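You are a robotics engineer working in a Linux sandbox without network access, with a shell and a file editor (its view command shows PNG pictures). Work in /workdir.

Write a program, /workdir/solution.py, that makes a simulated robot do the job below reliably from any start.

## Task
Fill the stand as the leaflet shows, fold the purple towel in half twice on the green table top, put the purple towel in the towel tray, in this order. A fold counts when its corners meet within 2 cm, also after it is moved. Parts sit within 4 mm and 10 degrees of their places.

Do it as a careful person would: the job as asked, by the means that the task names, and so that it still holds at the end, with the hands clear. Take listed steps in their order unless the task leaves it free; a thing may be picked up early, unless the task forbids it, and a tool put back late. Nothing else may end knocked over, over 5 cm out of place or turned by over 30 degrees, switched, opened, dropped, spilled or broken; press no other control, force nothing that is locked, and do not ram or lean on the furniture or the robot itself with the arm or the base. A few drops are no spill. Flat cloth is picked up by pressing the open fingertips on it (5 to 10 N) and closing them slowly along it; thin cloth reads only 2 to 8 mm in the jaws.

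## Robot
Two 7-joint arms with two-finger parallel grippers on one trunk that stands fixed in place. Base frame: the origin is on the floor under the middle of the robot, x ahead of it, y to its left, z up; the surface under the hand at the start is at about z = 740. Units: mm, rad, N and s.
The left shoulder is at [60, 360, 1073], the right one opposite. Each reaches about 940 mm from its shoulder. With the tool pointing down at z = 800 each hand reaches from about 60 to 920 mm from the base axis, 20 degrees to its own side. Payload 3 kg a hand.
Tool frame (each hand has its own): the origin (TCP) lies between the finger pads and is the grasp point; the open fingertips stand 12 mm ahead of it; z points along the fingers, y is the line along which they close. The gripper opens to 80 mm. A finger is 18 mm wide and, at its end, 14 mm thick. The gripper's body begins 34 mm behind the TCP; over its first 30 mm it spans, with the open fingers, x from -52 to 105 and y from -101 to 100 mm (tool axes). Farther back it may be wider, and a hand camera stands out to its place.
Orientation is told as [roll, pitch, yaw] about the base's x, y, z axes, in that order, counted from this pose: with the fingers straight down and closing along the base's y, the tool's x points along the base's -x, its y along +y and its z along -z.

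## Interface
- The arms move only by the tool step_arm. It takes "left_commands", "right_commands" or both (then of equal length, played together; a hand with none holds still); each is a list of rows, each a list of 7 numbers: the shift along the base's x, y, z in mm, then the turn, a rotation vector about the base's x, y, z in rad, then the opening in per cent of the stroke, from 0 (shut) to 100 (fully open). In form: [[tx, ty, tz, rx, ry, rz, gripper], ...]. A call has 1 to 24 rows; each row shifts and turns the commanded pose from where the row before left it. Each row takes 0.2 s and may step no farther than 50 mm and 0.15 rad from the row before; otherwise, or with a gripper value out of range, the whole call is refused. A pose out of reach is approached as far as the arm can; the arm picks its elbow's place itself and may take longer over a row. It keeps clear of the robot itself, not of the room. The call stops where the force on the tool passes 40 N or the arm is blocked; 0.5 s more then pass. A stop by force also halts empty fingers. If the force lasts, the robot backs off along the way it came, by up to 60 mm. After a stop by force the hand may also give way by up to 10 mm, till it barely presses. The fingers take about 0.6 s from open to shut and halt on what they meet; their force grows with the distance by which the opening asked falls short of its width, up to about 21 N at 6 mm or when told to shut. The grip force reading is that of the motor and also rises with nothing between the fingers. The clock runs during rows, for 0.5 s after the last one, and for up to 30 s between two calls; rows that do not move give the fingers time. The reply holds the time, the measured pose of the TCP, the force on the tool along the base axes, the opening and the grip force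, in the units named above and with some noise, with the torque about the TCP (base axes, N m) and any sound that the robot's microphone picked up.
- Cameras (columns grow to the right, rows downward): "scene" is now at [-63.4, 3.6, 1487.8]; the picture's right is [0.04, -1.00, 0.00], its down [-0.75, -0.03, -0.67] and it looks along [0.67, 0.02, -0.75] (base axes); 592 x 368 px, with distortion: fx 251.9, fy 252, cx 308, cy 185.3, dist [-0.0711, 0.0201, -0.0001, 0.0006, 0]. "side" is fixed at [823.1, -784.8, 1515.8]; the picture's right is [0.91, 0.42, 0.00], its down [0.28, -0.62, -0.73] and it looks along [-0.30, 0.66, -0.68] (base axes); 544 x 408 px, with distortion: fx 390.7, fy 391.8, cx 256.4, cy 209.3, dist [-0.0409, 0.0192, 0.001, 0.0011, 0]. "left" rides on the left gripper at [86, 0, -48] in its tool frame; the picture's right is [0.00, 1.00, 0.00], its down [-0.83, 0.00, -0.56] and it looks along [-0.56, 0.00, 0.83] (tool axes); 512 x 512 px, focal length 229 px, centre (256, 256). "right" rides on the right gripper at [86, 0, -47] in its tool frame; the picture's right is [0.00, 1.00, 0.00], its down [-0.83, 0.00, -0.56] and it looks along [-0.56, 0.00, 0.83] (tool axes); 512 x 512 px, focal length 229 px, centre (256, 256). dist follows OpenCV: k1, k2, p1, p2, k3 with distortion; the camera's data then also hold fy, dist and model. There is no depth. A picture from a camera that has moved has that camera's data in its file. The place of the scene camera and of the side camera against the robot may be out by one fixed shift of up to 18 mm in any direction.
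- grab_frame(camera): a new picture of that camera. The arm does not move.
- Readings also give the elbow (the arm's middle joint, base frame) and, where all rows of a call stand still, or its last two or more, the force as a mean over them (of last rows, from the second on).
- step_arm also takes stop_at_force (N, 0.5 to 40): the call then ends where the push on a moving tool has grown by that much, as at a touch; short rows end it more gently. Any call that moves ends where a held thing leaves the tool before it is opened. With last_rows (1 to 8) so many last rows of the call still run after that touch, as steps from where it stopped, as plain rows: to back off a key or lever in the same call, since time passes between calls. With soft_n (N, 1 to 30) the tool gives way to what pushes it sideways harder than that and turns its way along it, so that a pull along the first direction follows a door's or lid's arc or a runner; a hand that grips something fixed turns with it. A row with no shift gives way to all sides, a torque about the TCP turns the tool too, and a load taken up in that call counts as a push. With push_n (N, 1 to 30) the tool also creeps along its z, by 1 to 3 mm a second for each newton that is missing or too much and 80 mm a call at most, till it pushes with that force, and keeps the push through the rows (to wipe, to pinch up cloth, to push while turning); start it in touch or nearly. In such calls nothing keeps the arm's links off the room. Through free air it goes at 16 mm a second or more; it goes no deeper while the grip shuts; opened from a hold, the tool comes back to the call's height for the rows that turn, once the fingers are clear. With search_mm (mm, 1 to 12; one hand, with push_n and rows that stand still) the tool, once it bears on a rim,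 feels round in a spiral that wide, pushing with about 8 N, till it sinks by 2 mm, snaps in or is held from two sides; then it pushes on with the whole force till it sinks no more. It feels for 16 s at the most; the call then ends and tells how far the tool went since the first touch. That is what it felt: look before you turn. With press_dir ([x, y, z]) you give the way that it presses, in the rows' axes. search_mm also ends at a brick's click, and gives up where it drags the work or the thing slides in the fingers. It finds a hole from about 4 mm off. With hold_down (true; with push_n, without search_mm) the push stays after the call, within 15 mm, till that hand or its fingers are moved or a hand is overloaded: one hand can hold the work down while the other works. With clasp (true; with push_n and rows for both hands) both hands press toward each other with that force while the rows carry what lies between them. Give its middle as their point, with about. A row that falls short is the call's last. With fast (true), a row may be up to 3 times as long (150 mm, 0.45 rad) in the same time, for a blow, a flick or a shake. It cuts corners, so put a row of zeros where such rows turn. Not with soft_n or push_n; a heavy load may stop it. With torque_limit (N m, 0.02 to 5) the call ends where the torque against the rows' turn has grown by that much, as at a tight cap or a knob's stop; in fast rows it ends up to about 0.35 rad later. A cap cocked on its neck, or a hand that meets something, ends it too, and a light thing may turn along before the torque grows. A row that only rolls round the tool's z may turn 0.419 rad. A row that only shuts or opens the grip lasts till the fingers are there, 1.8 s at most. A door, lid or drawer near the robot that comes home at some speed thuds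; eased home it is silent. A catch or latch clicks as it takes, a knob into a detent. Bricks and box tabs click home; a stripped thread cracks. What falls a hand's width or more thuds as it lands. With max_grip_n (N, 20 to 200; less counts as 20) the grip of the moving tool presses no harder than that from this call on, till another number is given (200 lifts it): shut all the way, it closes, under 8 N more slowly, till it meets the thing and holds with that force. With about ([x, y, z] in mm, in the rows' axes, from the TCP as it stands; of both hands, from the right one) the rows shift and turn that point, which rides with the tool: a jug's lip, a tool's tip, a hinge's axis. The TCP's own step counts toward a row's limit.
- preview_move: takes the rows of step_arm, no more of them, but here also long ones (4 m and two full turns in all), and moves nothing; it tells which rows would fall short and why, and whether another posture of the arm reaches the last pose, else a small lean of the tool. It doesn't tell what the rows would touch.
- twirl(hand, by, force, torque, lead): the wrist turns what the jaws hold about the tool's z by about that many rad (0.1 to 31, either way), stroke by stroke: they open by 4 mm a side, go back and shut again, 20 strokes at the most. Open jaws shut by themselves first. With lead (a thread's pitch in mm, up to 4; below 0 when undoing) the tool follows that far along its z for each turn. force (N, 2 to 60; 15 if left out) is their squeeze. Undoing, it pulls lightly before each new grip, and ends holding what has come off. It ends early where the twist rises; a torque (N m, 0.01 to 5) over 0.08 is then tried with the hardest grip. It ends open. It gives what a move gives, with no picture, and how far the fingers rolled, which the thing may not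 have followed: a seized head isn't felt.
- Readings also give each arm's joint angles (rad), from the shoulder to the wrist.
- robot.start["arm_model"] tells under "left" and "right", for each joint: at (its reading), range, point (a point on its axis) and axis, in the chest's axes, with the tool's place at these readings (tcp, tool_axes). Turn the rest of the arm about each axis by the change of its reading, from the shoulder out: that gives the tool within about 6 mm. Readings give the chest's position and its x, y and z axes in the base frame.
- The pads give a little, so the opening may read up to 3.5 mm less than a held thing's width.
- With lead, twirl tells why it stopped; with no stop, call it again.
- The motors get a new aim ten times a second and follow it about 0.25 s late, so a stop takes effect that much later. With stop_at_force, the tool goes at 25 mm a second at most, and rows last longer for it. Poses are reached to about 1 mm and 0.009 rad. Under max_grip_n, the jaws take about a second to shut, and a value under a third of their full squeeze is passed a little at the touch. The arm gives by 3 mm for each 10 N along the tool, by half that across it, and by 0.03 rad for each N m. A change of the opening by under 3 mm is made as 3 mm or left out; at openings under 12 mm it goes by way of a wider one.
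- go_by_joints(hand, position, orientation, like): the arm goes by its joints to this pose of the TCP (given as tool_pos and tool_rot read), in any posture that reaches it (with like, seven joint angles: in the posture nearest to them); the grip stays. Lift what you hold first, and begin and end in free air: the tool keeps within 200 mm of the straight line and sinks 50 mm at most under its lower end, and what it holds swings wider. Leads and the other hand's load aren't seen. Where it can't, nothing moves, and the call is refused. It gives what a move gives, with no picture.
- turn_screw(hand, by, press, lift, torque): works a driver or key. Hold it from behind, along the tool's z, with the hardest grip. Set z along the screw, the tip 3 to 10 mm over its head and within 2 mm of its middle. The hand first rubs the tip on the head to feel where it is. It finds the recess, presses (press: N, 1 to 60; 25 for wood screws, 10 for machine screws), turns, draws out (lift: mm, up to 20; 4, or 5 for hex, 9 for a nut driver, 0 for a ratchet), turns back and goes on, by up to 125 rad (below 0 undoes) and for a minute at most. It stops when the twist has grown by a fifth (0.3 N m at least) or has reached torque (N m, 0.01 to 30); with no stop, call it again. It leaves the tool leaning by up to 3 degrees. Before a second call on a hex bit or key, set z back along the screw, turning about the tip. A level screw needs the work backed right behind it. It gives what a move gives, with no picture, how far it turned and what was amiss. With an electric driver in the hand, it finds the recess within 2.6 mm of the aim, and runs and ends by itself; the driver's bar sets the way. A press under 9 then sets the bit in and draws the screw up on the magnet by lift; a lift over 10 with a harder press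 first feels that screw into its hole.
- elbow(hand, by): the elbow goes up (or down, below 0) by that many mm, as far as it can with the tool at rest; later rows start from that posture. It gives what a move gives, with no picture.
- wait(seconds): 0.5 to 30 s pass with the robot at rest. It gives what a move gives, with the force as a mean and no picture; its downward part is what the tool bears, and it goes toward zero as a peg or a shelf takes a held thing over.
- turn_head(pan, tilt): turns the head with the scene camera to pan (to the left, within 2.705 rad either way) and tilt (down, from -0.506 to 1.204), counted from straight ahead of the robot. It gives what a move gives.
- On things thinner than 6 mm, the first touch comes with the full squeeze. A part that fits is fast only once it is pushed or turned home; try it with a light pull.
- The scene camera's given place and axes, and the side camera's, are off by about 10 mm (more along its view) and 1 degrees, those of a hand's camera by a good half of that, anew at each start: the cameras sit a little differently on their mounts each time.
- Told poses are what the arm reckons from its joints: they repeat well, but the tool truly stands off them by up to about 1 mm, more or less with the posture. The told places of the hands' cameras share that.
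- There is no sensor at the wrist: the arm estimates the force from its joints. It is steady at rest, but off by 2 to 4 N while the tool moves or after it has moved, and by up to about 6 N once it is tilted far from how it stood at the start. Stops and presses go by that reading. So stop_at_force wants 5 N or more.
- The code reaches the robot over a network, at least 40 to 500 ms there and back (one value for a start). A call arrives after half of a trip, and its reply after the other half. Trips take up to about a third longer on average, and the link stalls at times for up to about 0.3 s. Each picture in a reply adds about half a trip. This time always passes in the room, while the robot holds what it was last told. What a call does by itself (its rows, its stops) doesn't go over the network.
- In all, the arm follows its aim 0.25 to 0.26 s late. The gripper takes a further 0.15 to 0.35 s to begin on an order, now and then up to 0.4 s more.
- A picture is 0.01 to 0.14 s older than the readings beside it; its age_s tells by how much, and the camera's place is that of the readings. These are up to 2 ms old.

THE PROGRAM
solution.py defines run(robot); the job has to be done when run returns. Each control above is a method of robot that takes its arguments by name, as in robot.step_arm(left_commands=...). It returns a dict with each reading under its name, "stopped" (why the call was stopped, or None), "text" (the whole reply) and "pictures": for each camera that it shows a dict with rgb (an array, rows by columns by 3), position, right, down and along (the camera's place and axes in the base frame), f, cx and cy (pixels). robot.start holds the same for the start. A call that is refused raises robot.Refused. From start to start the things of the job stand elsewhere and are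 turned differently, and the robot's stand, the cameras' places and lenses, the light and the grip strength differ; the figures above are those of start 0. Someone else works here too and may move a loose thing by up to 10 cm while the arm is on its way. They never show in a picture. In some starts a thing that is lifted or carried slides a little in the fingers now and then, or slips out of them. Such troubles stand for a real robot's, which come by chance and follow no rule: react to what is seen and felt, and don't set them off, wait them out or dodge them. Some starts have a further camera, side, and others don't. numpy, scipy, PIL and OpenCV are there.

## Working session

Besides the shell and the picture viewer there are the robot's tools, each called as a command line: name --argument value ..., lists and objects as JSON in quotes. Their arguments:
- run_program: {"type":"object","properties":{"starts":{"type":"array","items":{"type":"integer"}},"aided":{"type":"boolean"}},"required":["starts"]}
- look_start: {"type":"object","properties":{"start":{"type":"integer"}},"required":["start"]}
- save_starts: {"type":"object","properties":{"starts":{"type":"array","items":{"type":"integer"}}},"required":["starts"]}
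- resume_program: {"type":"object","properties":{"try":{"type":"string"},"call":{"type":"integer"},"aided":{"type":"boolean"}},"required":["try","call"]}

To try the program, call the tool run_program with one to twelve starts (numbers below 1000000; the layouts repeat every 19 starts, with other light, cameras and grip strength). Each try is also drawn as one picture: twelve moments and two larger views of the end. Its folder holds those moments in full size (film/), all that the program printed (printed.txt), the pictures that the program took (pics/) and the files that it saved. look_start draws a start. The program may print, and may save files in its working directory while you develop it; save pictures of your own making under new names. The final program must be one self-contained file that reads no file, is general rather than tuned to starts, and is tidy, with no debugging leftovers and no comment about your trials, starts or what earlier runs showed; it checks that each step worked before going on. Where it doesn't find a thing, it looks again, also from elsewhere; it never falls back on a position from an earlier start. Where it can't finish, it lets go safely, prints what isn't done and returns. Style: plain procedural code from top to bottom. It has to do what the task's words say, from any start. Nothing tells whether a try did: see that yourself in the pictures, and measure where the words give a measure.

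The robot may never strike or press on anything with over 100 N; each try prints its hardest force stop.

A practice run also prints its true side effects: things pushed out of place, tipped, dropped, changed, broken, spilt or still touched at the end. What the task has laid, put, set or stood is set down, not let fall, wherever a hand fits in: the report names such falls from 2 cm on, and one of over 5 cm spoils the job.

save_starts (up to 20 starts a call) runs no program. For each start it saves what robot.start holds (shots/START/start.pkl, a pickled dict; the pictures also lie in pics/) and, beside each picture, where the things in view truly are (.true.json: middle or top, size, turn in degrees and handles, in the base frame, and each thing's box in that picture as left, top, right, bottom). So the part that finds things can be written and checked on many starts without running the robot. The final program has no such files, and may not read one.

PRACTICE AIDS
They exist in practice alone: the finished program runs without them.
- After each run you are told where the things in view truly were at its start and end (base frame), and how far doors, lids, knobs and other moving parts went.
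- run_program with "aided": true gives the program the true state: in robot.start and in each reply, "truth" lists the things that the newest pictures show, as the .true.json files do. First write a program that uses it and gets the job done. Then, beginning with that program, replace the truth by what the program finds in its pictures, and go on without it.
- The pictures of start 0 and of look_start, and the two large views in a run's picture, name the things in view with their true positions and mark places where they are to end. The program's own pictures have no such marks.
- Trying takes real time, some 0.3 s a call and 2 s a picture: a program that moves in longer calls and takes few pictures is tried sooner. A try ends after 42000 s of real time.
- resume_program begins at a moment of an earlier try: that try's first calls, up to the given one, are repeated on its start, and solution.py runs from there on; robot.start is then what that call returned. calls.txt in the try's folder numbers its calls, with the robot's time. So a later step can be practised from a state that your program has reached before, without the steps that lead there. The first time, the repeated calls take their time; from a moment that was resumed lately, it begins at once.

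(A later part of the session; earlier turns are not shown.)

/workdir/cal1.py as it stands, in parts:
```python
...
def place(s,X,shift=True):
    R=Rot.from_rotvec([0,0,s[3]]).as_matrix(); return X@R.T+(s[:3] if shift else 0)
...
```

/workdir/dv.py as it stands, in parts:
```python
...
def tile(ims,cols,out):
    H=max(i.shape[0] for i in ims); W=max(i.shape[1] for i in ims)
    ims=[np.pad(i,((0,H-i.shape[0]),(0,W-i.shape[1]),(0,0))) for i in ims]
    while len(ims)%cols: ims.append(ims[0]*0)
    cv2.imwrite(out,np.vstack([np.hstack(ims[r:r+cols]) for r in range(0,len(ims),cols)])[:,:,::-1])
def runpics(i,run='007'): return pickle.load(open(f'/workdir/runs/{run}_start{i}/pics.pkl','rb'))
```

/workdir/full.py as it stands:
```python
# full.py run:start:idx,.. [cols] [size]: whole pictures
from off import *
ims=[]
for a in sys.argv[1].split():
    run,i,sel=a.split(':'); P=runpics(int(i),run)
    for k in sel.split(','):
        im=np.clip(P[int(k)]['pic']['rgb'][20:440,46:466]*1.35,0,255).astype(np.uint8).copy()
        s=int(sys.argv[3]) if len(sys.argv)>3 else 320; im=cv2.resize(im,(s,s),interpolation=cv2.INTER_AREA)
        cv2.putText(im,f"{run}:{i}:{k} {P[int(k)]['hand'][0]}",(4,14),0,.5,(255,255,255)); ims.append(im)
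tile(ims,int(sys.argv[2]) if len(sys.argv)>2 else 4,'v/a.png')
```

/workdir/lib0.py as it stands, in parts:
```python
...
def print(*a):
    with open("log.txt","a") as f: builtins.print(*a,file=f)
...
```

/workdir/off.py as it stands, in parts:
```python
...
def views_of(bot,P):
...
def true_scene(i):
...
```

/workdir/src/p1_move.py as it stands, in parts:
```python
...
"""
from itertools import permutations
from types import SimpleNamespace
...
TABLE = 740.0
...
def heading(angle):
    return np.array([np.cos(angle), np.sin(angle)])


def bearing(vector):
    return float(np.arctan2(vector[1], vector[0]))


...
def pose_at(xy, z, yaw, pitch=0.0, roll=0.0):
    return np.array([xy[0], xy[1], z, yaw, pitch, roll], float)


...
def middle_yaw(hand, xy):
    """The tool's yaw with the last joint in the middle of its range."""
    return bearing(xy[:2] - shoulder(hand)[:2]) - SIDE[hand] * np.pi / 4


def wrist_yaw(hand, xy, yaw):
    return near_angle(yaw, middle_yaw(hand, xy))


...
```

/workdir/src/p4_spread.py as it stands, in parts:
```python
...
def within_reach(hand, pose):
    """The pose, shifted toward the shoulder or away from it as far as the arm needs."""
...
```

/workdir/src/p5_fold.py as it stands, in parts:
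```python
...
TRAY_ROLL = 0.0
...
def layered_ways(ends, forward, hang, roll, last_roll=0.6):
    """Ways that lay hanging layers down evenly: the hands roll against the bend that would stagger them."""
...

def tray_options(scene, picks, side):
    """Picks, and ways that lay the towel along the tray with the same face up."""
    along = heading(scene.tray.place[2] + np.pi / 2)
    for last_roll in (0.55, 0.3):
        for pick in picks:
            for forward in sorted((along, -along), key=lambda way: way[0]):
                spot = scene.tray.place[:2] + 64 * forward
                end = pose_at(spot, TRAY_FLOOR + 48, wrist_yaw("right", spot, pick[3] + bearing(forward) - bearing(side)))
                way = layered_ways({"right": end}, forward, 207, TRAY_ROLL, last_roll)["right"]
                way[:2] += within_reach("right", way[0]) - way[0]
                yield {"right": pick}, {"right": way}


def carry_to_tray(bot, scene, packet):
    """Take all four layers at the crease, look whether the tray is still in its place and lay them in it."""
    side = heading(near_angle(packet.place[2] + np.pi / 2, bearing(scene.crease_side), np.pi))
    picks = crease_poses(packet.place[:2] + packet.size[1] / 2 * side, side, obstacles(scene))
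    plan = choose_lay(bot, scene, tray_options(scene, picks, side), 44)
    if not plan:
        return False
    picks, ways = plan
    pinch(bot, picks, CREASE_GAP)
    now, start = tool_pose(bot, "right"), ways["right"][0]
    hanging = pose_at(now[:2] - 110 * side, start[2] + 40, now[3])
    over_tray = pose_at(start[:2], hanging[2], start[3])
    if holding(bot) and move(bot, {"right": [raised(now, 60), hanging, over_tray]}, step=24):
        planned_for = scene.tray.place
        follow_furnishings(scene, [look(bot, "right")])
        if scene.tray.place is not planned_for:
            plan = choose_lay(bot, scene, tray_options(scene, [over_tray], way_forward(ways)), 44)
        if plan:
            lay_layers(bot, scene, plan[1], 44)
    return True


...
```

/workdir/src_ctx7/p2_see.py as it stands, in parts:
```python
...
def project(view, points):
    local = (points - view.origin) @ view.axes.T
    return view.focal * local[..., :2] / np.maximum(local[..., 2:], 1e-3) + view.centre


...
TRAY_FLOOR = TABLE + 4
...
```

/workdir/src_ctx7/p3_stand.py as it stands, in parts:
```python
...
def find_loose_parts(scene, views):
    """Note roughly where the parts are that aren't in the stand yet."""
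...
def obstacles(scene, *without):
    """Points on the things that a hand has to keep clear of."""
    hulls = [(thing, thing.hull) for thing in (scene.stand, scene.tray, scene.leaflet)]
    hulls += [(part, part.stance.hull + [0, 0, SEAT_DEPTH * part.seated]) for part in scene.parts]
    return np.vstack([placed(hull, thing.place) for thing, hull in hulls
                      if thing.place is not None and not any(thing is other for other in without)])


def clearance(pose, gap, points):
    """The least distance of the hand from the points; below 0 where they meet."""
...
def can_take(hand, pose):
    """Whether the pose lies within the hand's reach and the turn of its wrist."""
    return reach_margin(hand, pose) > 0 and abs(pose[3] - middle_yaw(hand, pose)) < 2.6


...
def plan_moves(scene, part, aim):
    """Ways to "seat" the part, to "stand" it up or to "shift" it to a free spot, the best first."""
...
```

```bash
cd /workdir && python3 - <<'E'
p='src/p5_fold.py'; s=open(p).read()
a=s.index('def tray_options'); b=s.index('def carry_to_tray')
s=s[:a]+'''def tray_options(scene, picks, side):
    """Picks, and ways that lay the towel along the tray with the same face up; cramped ways come last."""
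    along = heading(scene.tray.place[2] + np.pi / 2)
    for most_shift, last_roll, pick, forward in product((1, 45), (0.55, 0.3), picks, sorted((along, -along), key=tuple)):
        spot = scene.tray.place[:2] + 64 * forward
        end = pose_at(spot, TRAY_FLOOR + 48, wrist_yaw("right", spot, pick[3] + bearing(forward) - bearing(side)))
        way = layered_ways({"right": end}, forward, 207, TRAY_ROLL, last_roll)["right"]
        shift = within_reach("right", way[0]) - way[0]
        if np.linalg.norm(shift) < most_shift:
            way[:2] += shift
            yield {"right": pick}, {"right": way}


'''+s[b:]
open(p,'w').write(s)
p='src/p1_move.py'; s=open(p).read()
s=s.replace("from itertools import permutations","from itertools import permutations, product")
open(p,'w').write(s)
E
tail -22 runs/029_start31/log.txt | sed -E 's/ +/ /g' | cut -c1-230; echo; grep -n "left the tool" runs/029_start{20,24,31}/log.txt runs/008_start0/log.txt runs/009_start0/log.txt | sed -E 's/ +/ /g' | cut -c1-190
```

```text
[41] 64/164 pic 20 right
[42] 66/168 . 7 l [560.3, 209.2, 1130.2] [0. 0.15 0.01] F[0.5, 0.6, 0.2] g79.9 r [560.8, -210.3, 1130.6] [-0. 0.15 -0. ] F[-2.5, 0.2, 1.1] g79.9 
[43] 66/170 pic 21 left
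[44] 66/171 pic 22 right
[44] 66/172 = find ([425.84 135.99 0. ] 1.00) 0.1s
[44] 66/172 = find ([575. 76.25 0. ] 0.32) 0.1s
[44] 66/172 = find ([628.25 4.06 0. ] 0.47) 0.1s
[44] 66/172 = find ([741.5 166.25 0. ] 0.39) 0.1s
[44] 66/172 = find ([443.72 63.66 0. ] 1.00) 0.1s
[45] 70/179 . 11 r [359.1, -539.4, 1088.7] [ 0.01 -0. 0. ] F[0.3, 0.9, 0.1] g79.9 
[45] 70/179 > inspect_part beaker
[46] 72/184 . 8 l [511.7, 136.8, 901.8] [ 0.01 0. -0. ] F[-0.2, -0.7, -1.0] g79.9 
[47] 72/186 pic 23 left
[47] 72/186 = find ([428.84 137.11 0. ] 0.65) 0.0s
[47] 72/186 = fit_edges ([428.84 137.11 0. ] 0.00 0.00) 0.0s
[47] 72/186 = find ([431.84 134.3 -0.31] 0.97) 0.0s
[47] 72/186 err beaker [0.84 0.3 ] 89.1 z [728.0, 802.0] tilt 88
[47] 72/186 < inspect_part True
[47] 72/186 > give_up_hold 
[47] 72/186 < give_up_hold None
[48] 76/194 . 13 l [359.8, 538.7, 1091.0] [-0. 0. -0.] F[-0.9, -0.4, 0.0] g79.9 
[48] 76/194 mount {'left': array([ 0.31, -6.03, 6.78, -0.67, 2.49, -9.36]), 'right': array([ -1.47, -3.01, -6.51, 5.08, 17.46, -29.62])}

runs/029_start20/log.txt:234:[73] 147/409 . 6 l [329.6, 216.4, 880.4] [-1.49 0.01 0. ] F[-1.4, -1.6, 1.2] g11.8 STOP stopped in row 6 (left hand): the held thing left the tool; the commanded
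runs/029_start20/log.txt:333:[124] 239/643 . 6 l [553.0, 170.3, 866.5] [-1.09 0. 0. ] F[-0.1, 0.3, 1.7] g12.2 STOP stopped in row 5 (left hand): the held thing left the tool; the commanded p
runs/029_start20/log.txt:573:[242] 500/2025 . 11 {'push_n': 8} l [437.0, 339.2, 758.8] [-1.86 0.28 0. ] F[0.9, -2.1, 3.2] g5.8 r [318.5, -48.3, 758.2] [ 1.28 0.27 -0. ] F[-1.0, 2.3, 3.1] g6.
runs/029_start20/log.txt:774:[341] 730/3844 . 11 {'push_n': 8} r [294.9, -16.9, 770.2] [-2.15 0.28 0. ] F[0.2, 0.1, 4.2] g16.6 STOP stopped in row 7 (right hand): the held thing left the too
runs/029_start24/log.txt:311:[102] 155/423 . 13 l [718.9, 157.9, 859.4] [-0.17 -0.14 -0. ] F[0.7, -1.4, -0.4] g53.8 STOP stopped in row 6 (left hand): the held thing left the tool; the comma
runs/029_start31/log.txt:161:[34] 56/144 . 6 l [382.4, 212.8, 889.1] [-1.31 -0. -0.01] F[-0.9, -0.9, 0.4] g42.8 STOP stopped in row 6 (left hand): the held thing left the tool; the commanded
runs/008_start0/log.txt:216:[96] 155/436 . 14 l [637.3, 304.6, 885.5] [-0.9 -0. -0. ] F[2.0, 1.5, 1.1] g0.0 STOP stopped in row 13 (left hand): the held thing left the tool; the commanded po
runs/009_start0/log.txt:302:[103] 172/592 . 6 l [609.7, 87.6, 858.5] [-0.1 -0.28 0. ] F[1.0, 0.6, 1.9] g13.4 STOP stopped in row 6 (left hand): the held thing left the tool; the commanded po
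runs/009_start0/log.txt:326:[116] 194/655 . 24 l [623.8, 229.8, 860.1] [-0.83 -0.28 0. ] F[-0.4, -0.9, 1.7] g0.0 STOP stopped in row 14 (left hand): the held thing left the tool; the command
runs/009_start0/log.txt:449:[183] 347/1754 . 7 {'push_n': 7} l [578.0, 112.5, 761.4] [-1.6 -0. 0. ] F[0.6, 0.7, 4.6] g6.1 r [569.3, -245.1, 756.3] [ 1.55 0. -0. ] F[-1.1, 0.8, 2.9] g10.6 STO
runs/009_start0/log.txt:480:[197] 387/2113 . 17 l [612.5, 214.4, 803.7] [-1.32 -0. -0.01] F[-0.1, 0.7, 0.2] g4.5 r [479.3, -167.1, 803.9] [ 1.23 -0. 0. ] F[-2.9, 1.3, 0.4] g0.0 STOP stopped 
runs/009_start0/log.txt:510:[213] 427/2586 . 7 {'push_n': 7} l [566.5, 137.4, 762.8] [-1.57 -0. 0.01] F[0.0, -0.1, 4.7] g11.2 r [566.5, -248.4, 757.3] [ 1.57 -0. -0. ] F[-0.7, 2.7, 3.1] g8.3
runs/009_start0/log.txt:676:[298] 652/4091 . 7 {'push_n': 7} l [552.3, 216.0, 756.1] [-1.93 -0. 0. ] F[-0.8, -0.8, 4.4] g3.8 r [411.5, -159.3, 756.5] [ 1.21 0. -0. ] F[-1.1, 1.0, 3.8] g4.5 S
```

```bash
cd /workdir && cat > t13.py <<'E'
exec(open("off.py").read())
bot,scene=true_scene(12); b=scene.parts[0]; b.stance=b.lying; b.place=np.array([431.84,134.3,-0.31])
P=runpics(31,'029'); t=[t for t in P[20]['truth']+P[21]['truth'] if t['name']=='purple towel'][-1]; print(t['centre'],t['corners'])
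V=views_of(bot,P[19:23]); find_loose_parts(scene,V); b.place=np.array([431.84,134.3,-0.31]); print([p.place for p in scene.parts], len(scene.towel))
for aim in ('stand','shift'):
    pl=plan_moves(scene,b,aim); print(aim,len(pl),[(p.pick,p.put) for p in pl[:2]])
for turn,offset,width in b.stance.holds:
  for lean in (-0.35,0,0.35):
    yaw=wrist_yaw('left',b.place,b.place[2]+turn); pose=pose_at(b.place[:2]+offset*heading(yaw),TABLE+b.stance.grip_height,yaw,lean)
    print(turn,lean,pose,can_take('left',pose),yaw-middle_yaw('left',pose),clearance(pose,75,obstacles(scene,b)),clearance(pose,75,scene.towel))
E
python3 t13.py; python3 full.py "029:31:21,23 029:24:33,34,35" 5 272; grep -n "pic 3[0-9]" runs/029_start24/log.txt | head -10
```

```text
[576.0, -147.0, 760.0] [[527.0, -43.0, 758.0], [455.0, -188.0, 752.0], [712.0, -233.0, 743.0], [673.0, -88.0, 743.0]]
[array([431.8, 134.3,  -0.3]), array([573.5,  76.8,   0. ]), array([629.8,   4.8,   0. ]), None, array([442. ,  63.4,   0. ])] 214
stand 0 []
shift 0 []
3.141592653589793 -0.35 [449.5 128.7 769.   -3.5  -0.3   0. ] True -2.1301881267172744 -8.53657849398958 111.34126303060474
3.141592653589793 0 [449.5 128.7 769.   -3.5   0.    0. ] True -2.1301881267172744 -5.0 123.85266303175975
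3.141592653589793 0.35 [449.5 128.7 769.   -3.5   0.3   0. ] True -2.1301881267172744 -3.2278694385293534 138.00599432898886
0.0 -0.35 [431.8 134.3 769.   -0.3  -0.3   0. ] True 1.0209353101148568 -2.5462246922610206 154.67296279891826
0.0 0 [431.8 134.3 769.   -0.3   0.    0. ] True 1.0209353101148568 -2.5462246922610206 140.4559154977158
0.0 0.35 [431.8 134.3 769.   -0.3   0.3   0. ] True 1.0209353101148568 -2.288640880903402 123.99951491001603
276:[87] 133/364      pic 30 left
287:[93] 142/392      pic 31 left
297:[95] 145/398      pic 32 left
305:[98] 148/406      pic 33 left
312:[103] 155/424      pic 34 left
321:[107] 161/438    pic 35 left
322:[108] 161/440    pic 36 right
324:[110] 163/446    pic 37 left
325:[111] 163/447    pic 38 right
330:[114] 169/459      pic 39 left
```

View /workdir/v/a.png

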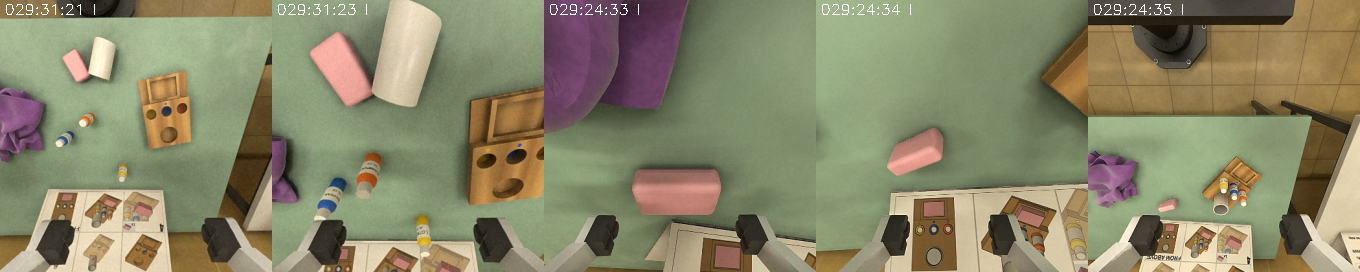

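```bash
cd /workdir && cat > t14.py <<'E'
exec(open("off.py").read())
P=runpics(31,'029'); bot,scene=true_scene(12); ims=[]
for k in (17,18,19,21,22,23):
    v=views_of(bot,[P[k]])[0]; c=np.array([431.8,134.3,765]); q=project(v,c); r=int(70*229/np.linalg.norm(v.origin-c))
    im=cv2.getRectSubPix(P[k]['pic']['rgb'],(2*r,2*r),tuple(map(float,q))); im=cv2.resize(im,(220,220),interpolation=cv2.INTER_CUBIC); cv2.putText(im,f'{k} {(v.origin-c).round().astype(int)}',(2,14),0,.45,(255,0,0)); ims.append(im)
tile(ims,6,'v/a.png')
print([t for t in P[23]['truth'] if 'beaker' in t['name']])
E
python3 t14.py; sed -n 150,172p runs/029_start31/log.txt | sed -E 's/ +/ /g' | cut -c1-200; tail -5 runs/029_start31/calls.txt
```

```text
[{'name': 'guest beaker', 'centre': [431.0, 134.0, 765.0], 'size': [52.0, 51.0, 75.0], 'yaw': -107.0, 'tilt': 88, 'foot_top_z': [728.0, 802.0]}]
[28] 44/114 pic 16 left
[28] 44/114 = find ([381.67 212.58 0. ] 1.00) 0.0s
[28] 44/114 = fit_edges ([381.86 212.71 -0. ] 0.00 1.00) 0.0s
[28] 44/114 err beaker [-1.14 -0.29] 55.0 z [740.0, 815.0] tilt 0
[28] 44/114 < inspect_part True
[29] 44/115 = choose_move {aim=seat pick=[381.86 212.71 796. -1.31 0. 0. ] put=[622.49 310.17 802. -0.86 0. 0. ] place=[622.49 310.17 -0.86] grip=(0.00 0.00 0.00 56.00) width=51.00 worth=23.95} 0.1s
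[29] 44/115 > pick_part beaker {aim=seat pick=[381.86 212.71 796. -1.31 0. 0. ] put=[622.49 310.17 802. -0.86 0. 0. ] place=[622.49 310.17 -0.86] grip=(0.00 0.00 0.00 56.00) width=51.00 worth=23.95}
[30] 49/126 . 20 l [381.1, 214.1, 838.9] [-1.31 0.01 0. ] F[1.2, -1.1, 0.8] g74.9 
[31] 49/127 pic 17 left
[32] 52/132 . 1 {'stop_at_force': 9} l [382.2, 212.4, 796.2] [-1.31 -0. 0. ] F[-0.1, 0.2, -0.9] g74.9 
[33] 54/138 . 2 {'max_grip_n': 20} l [381.8, 212.1, 796.2] [-1.31 0. 0. ] F[-0.2, -0.1, -0.6] g50.8 
[34] 56/144 . 6 l [382.4, 212.8, 889.1] [-1.31 -0. -0.01] F[-0.9, -0.9, 0.4] g42.8 STOP stopped in row 6 (left hand): the held thing left the tool; the commanded pose is now the measured one
[35] 58/147 . 2 l [382.1, 212.6, 889.4] [-1.31 -0. -0.01] F[-0.8, -0.4, 0.3] g58.7 
[36] 58/149 . 1 l [382.1, 212.6, 889.4] [-1.31 -0. -0.01] F[-0.7, -0.6, 0.4] g58.7 
[36] 58/149 < pick_part False
[36] 58/149 > inspect_part beaker
[37] 60/152 . 2 l [404.0, 129.5, 902.1] [-1.31 -0. -0.01] F[0.6, 0.1, 0.7] g79.9 
[38] 60/154 pic 18 left
[38] 60/154 = find ([339.35 193.81 0. ] 0.61) 0.0s
[38] 60/154 = fit_edges ([335.81 189.97 -0. ] 0.00 0.08) 0.0s
[38] 60/154 = find ([414.74 166.13 1.37] 0.66) 0.0s
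[38] 60/154 err beaker [-49.14 78.71] -73.0 z [728.0, 802.0] tilt 88
[38] 60/154 < inspect_part False
44 66.6 s grab_frame
45 70.2 s step_arm
46 72.5 s step_arm
47 72.7 s grab_frame
48 76.2 s step_arm
```

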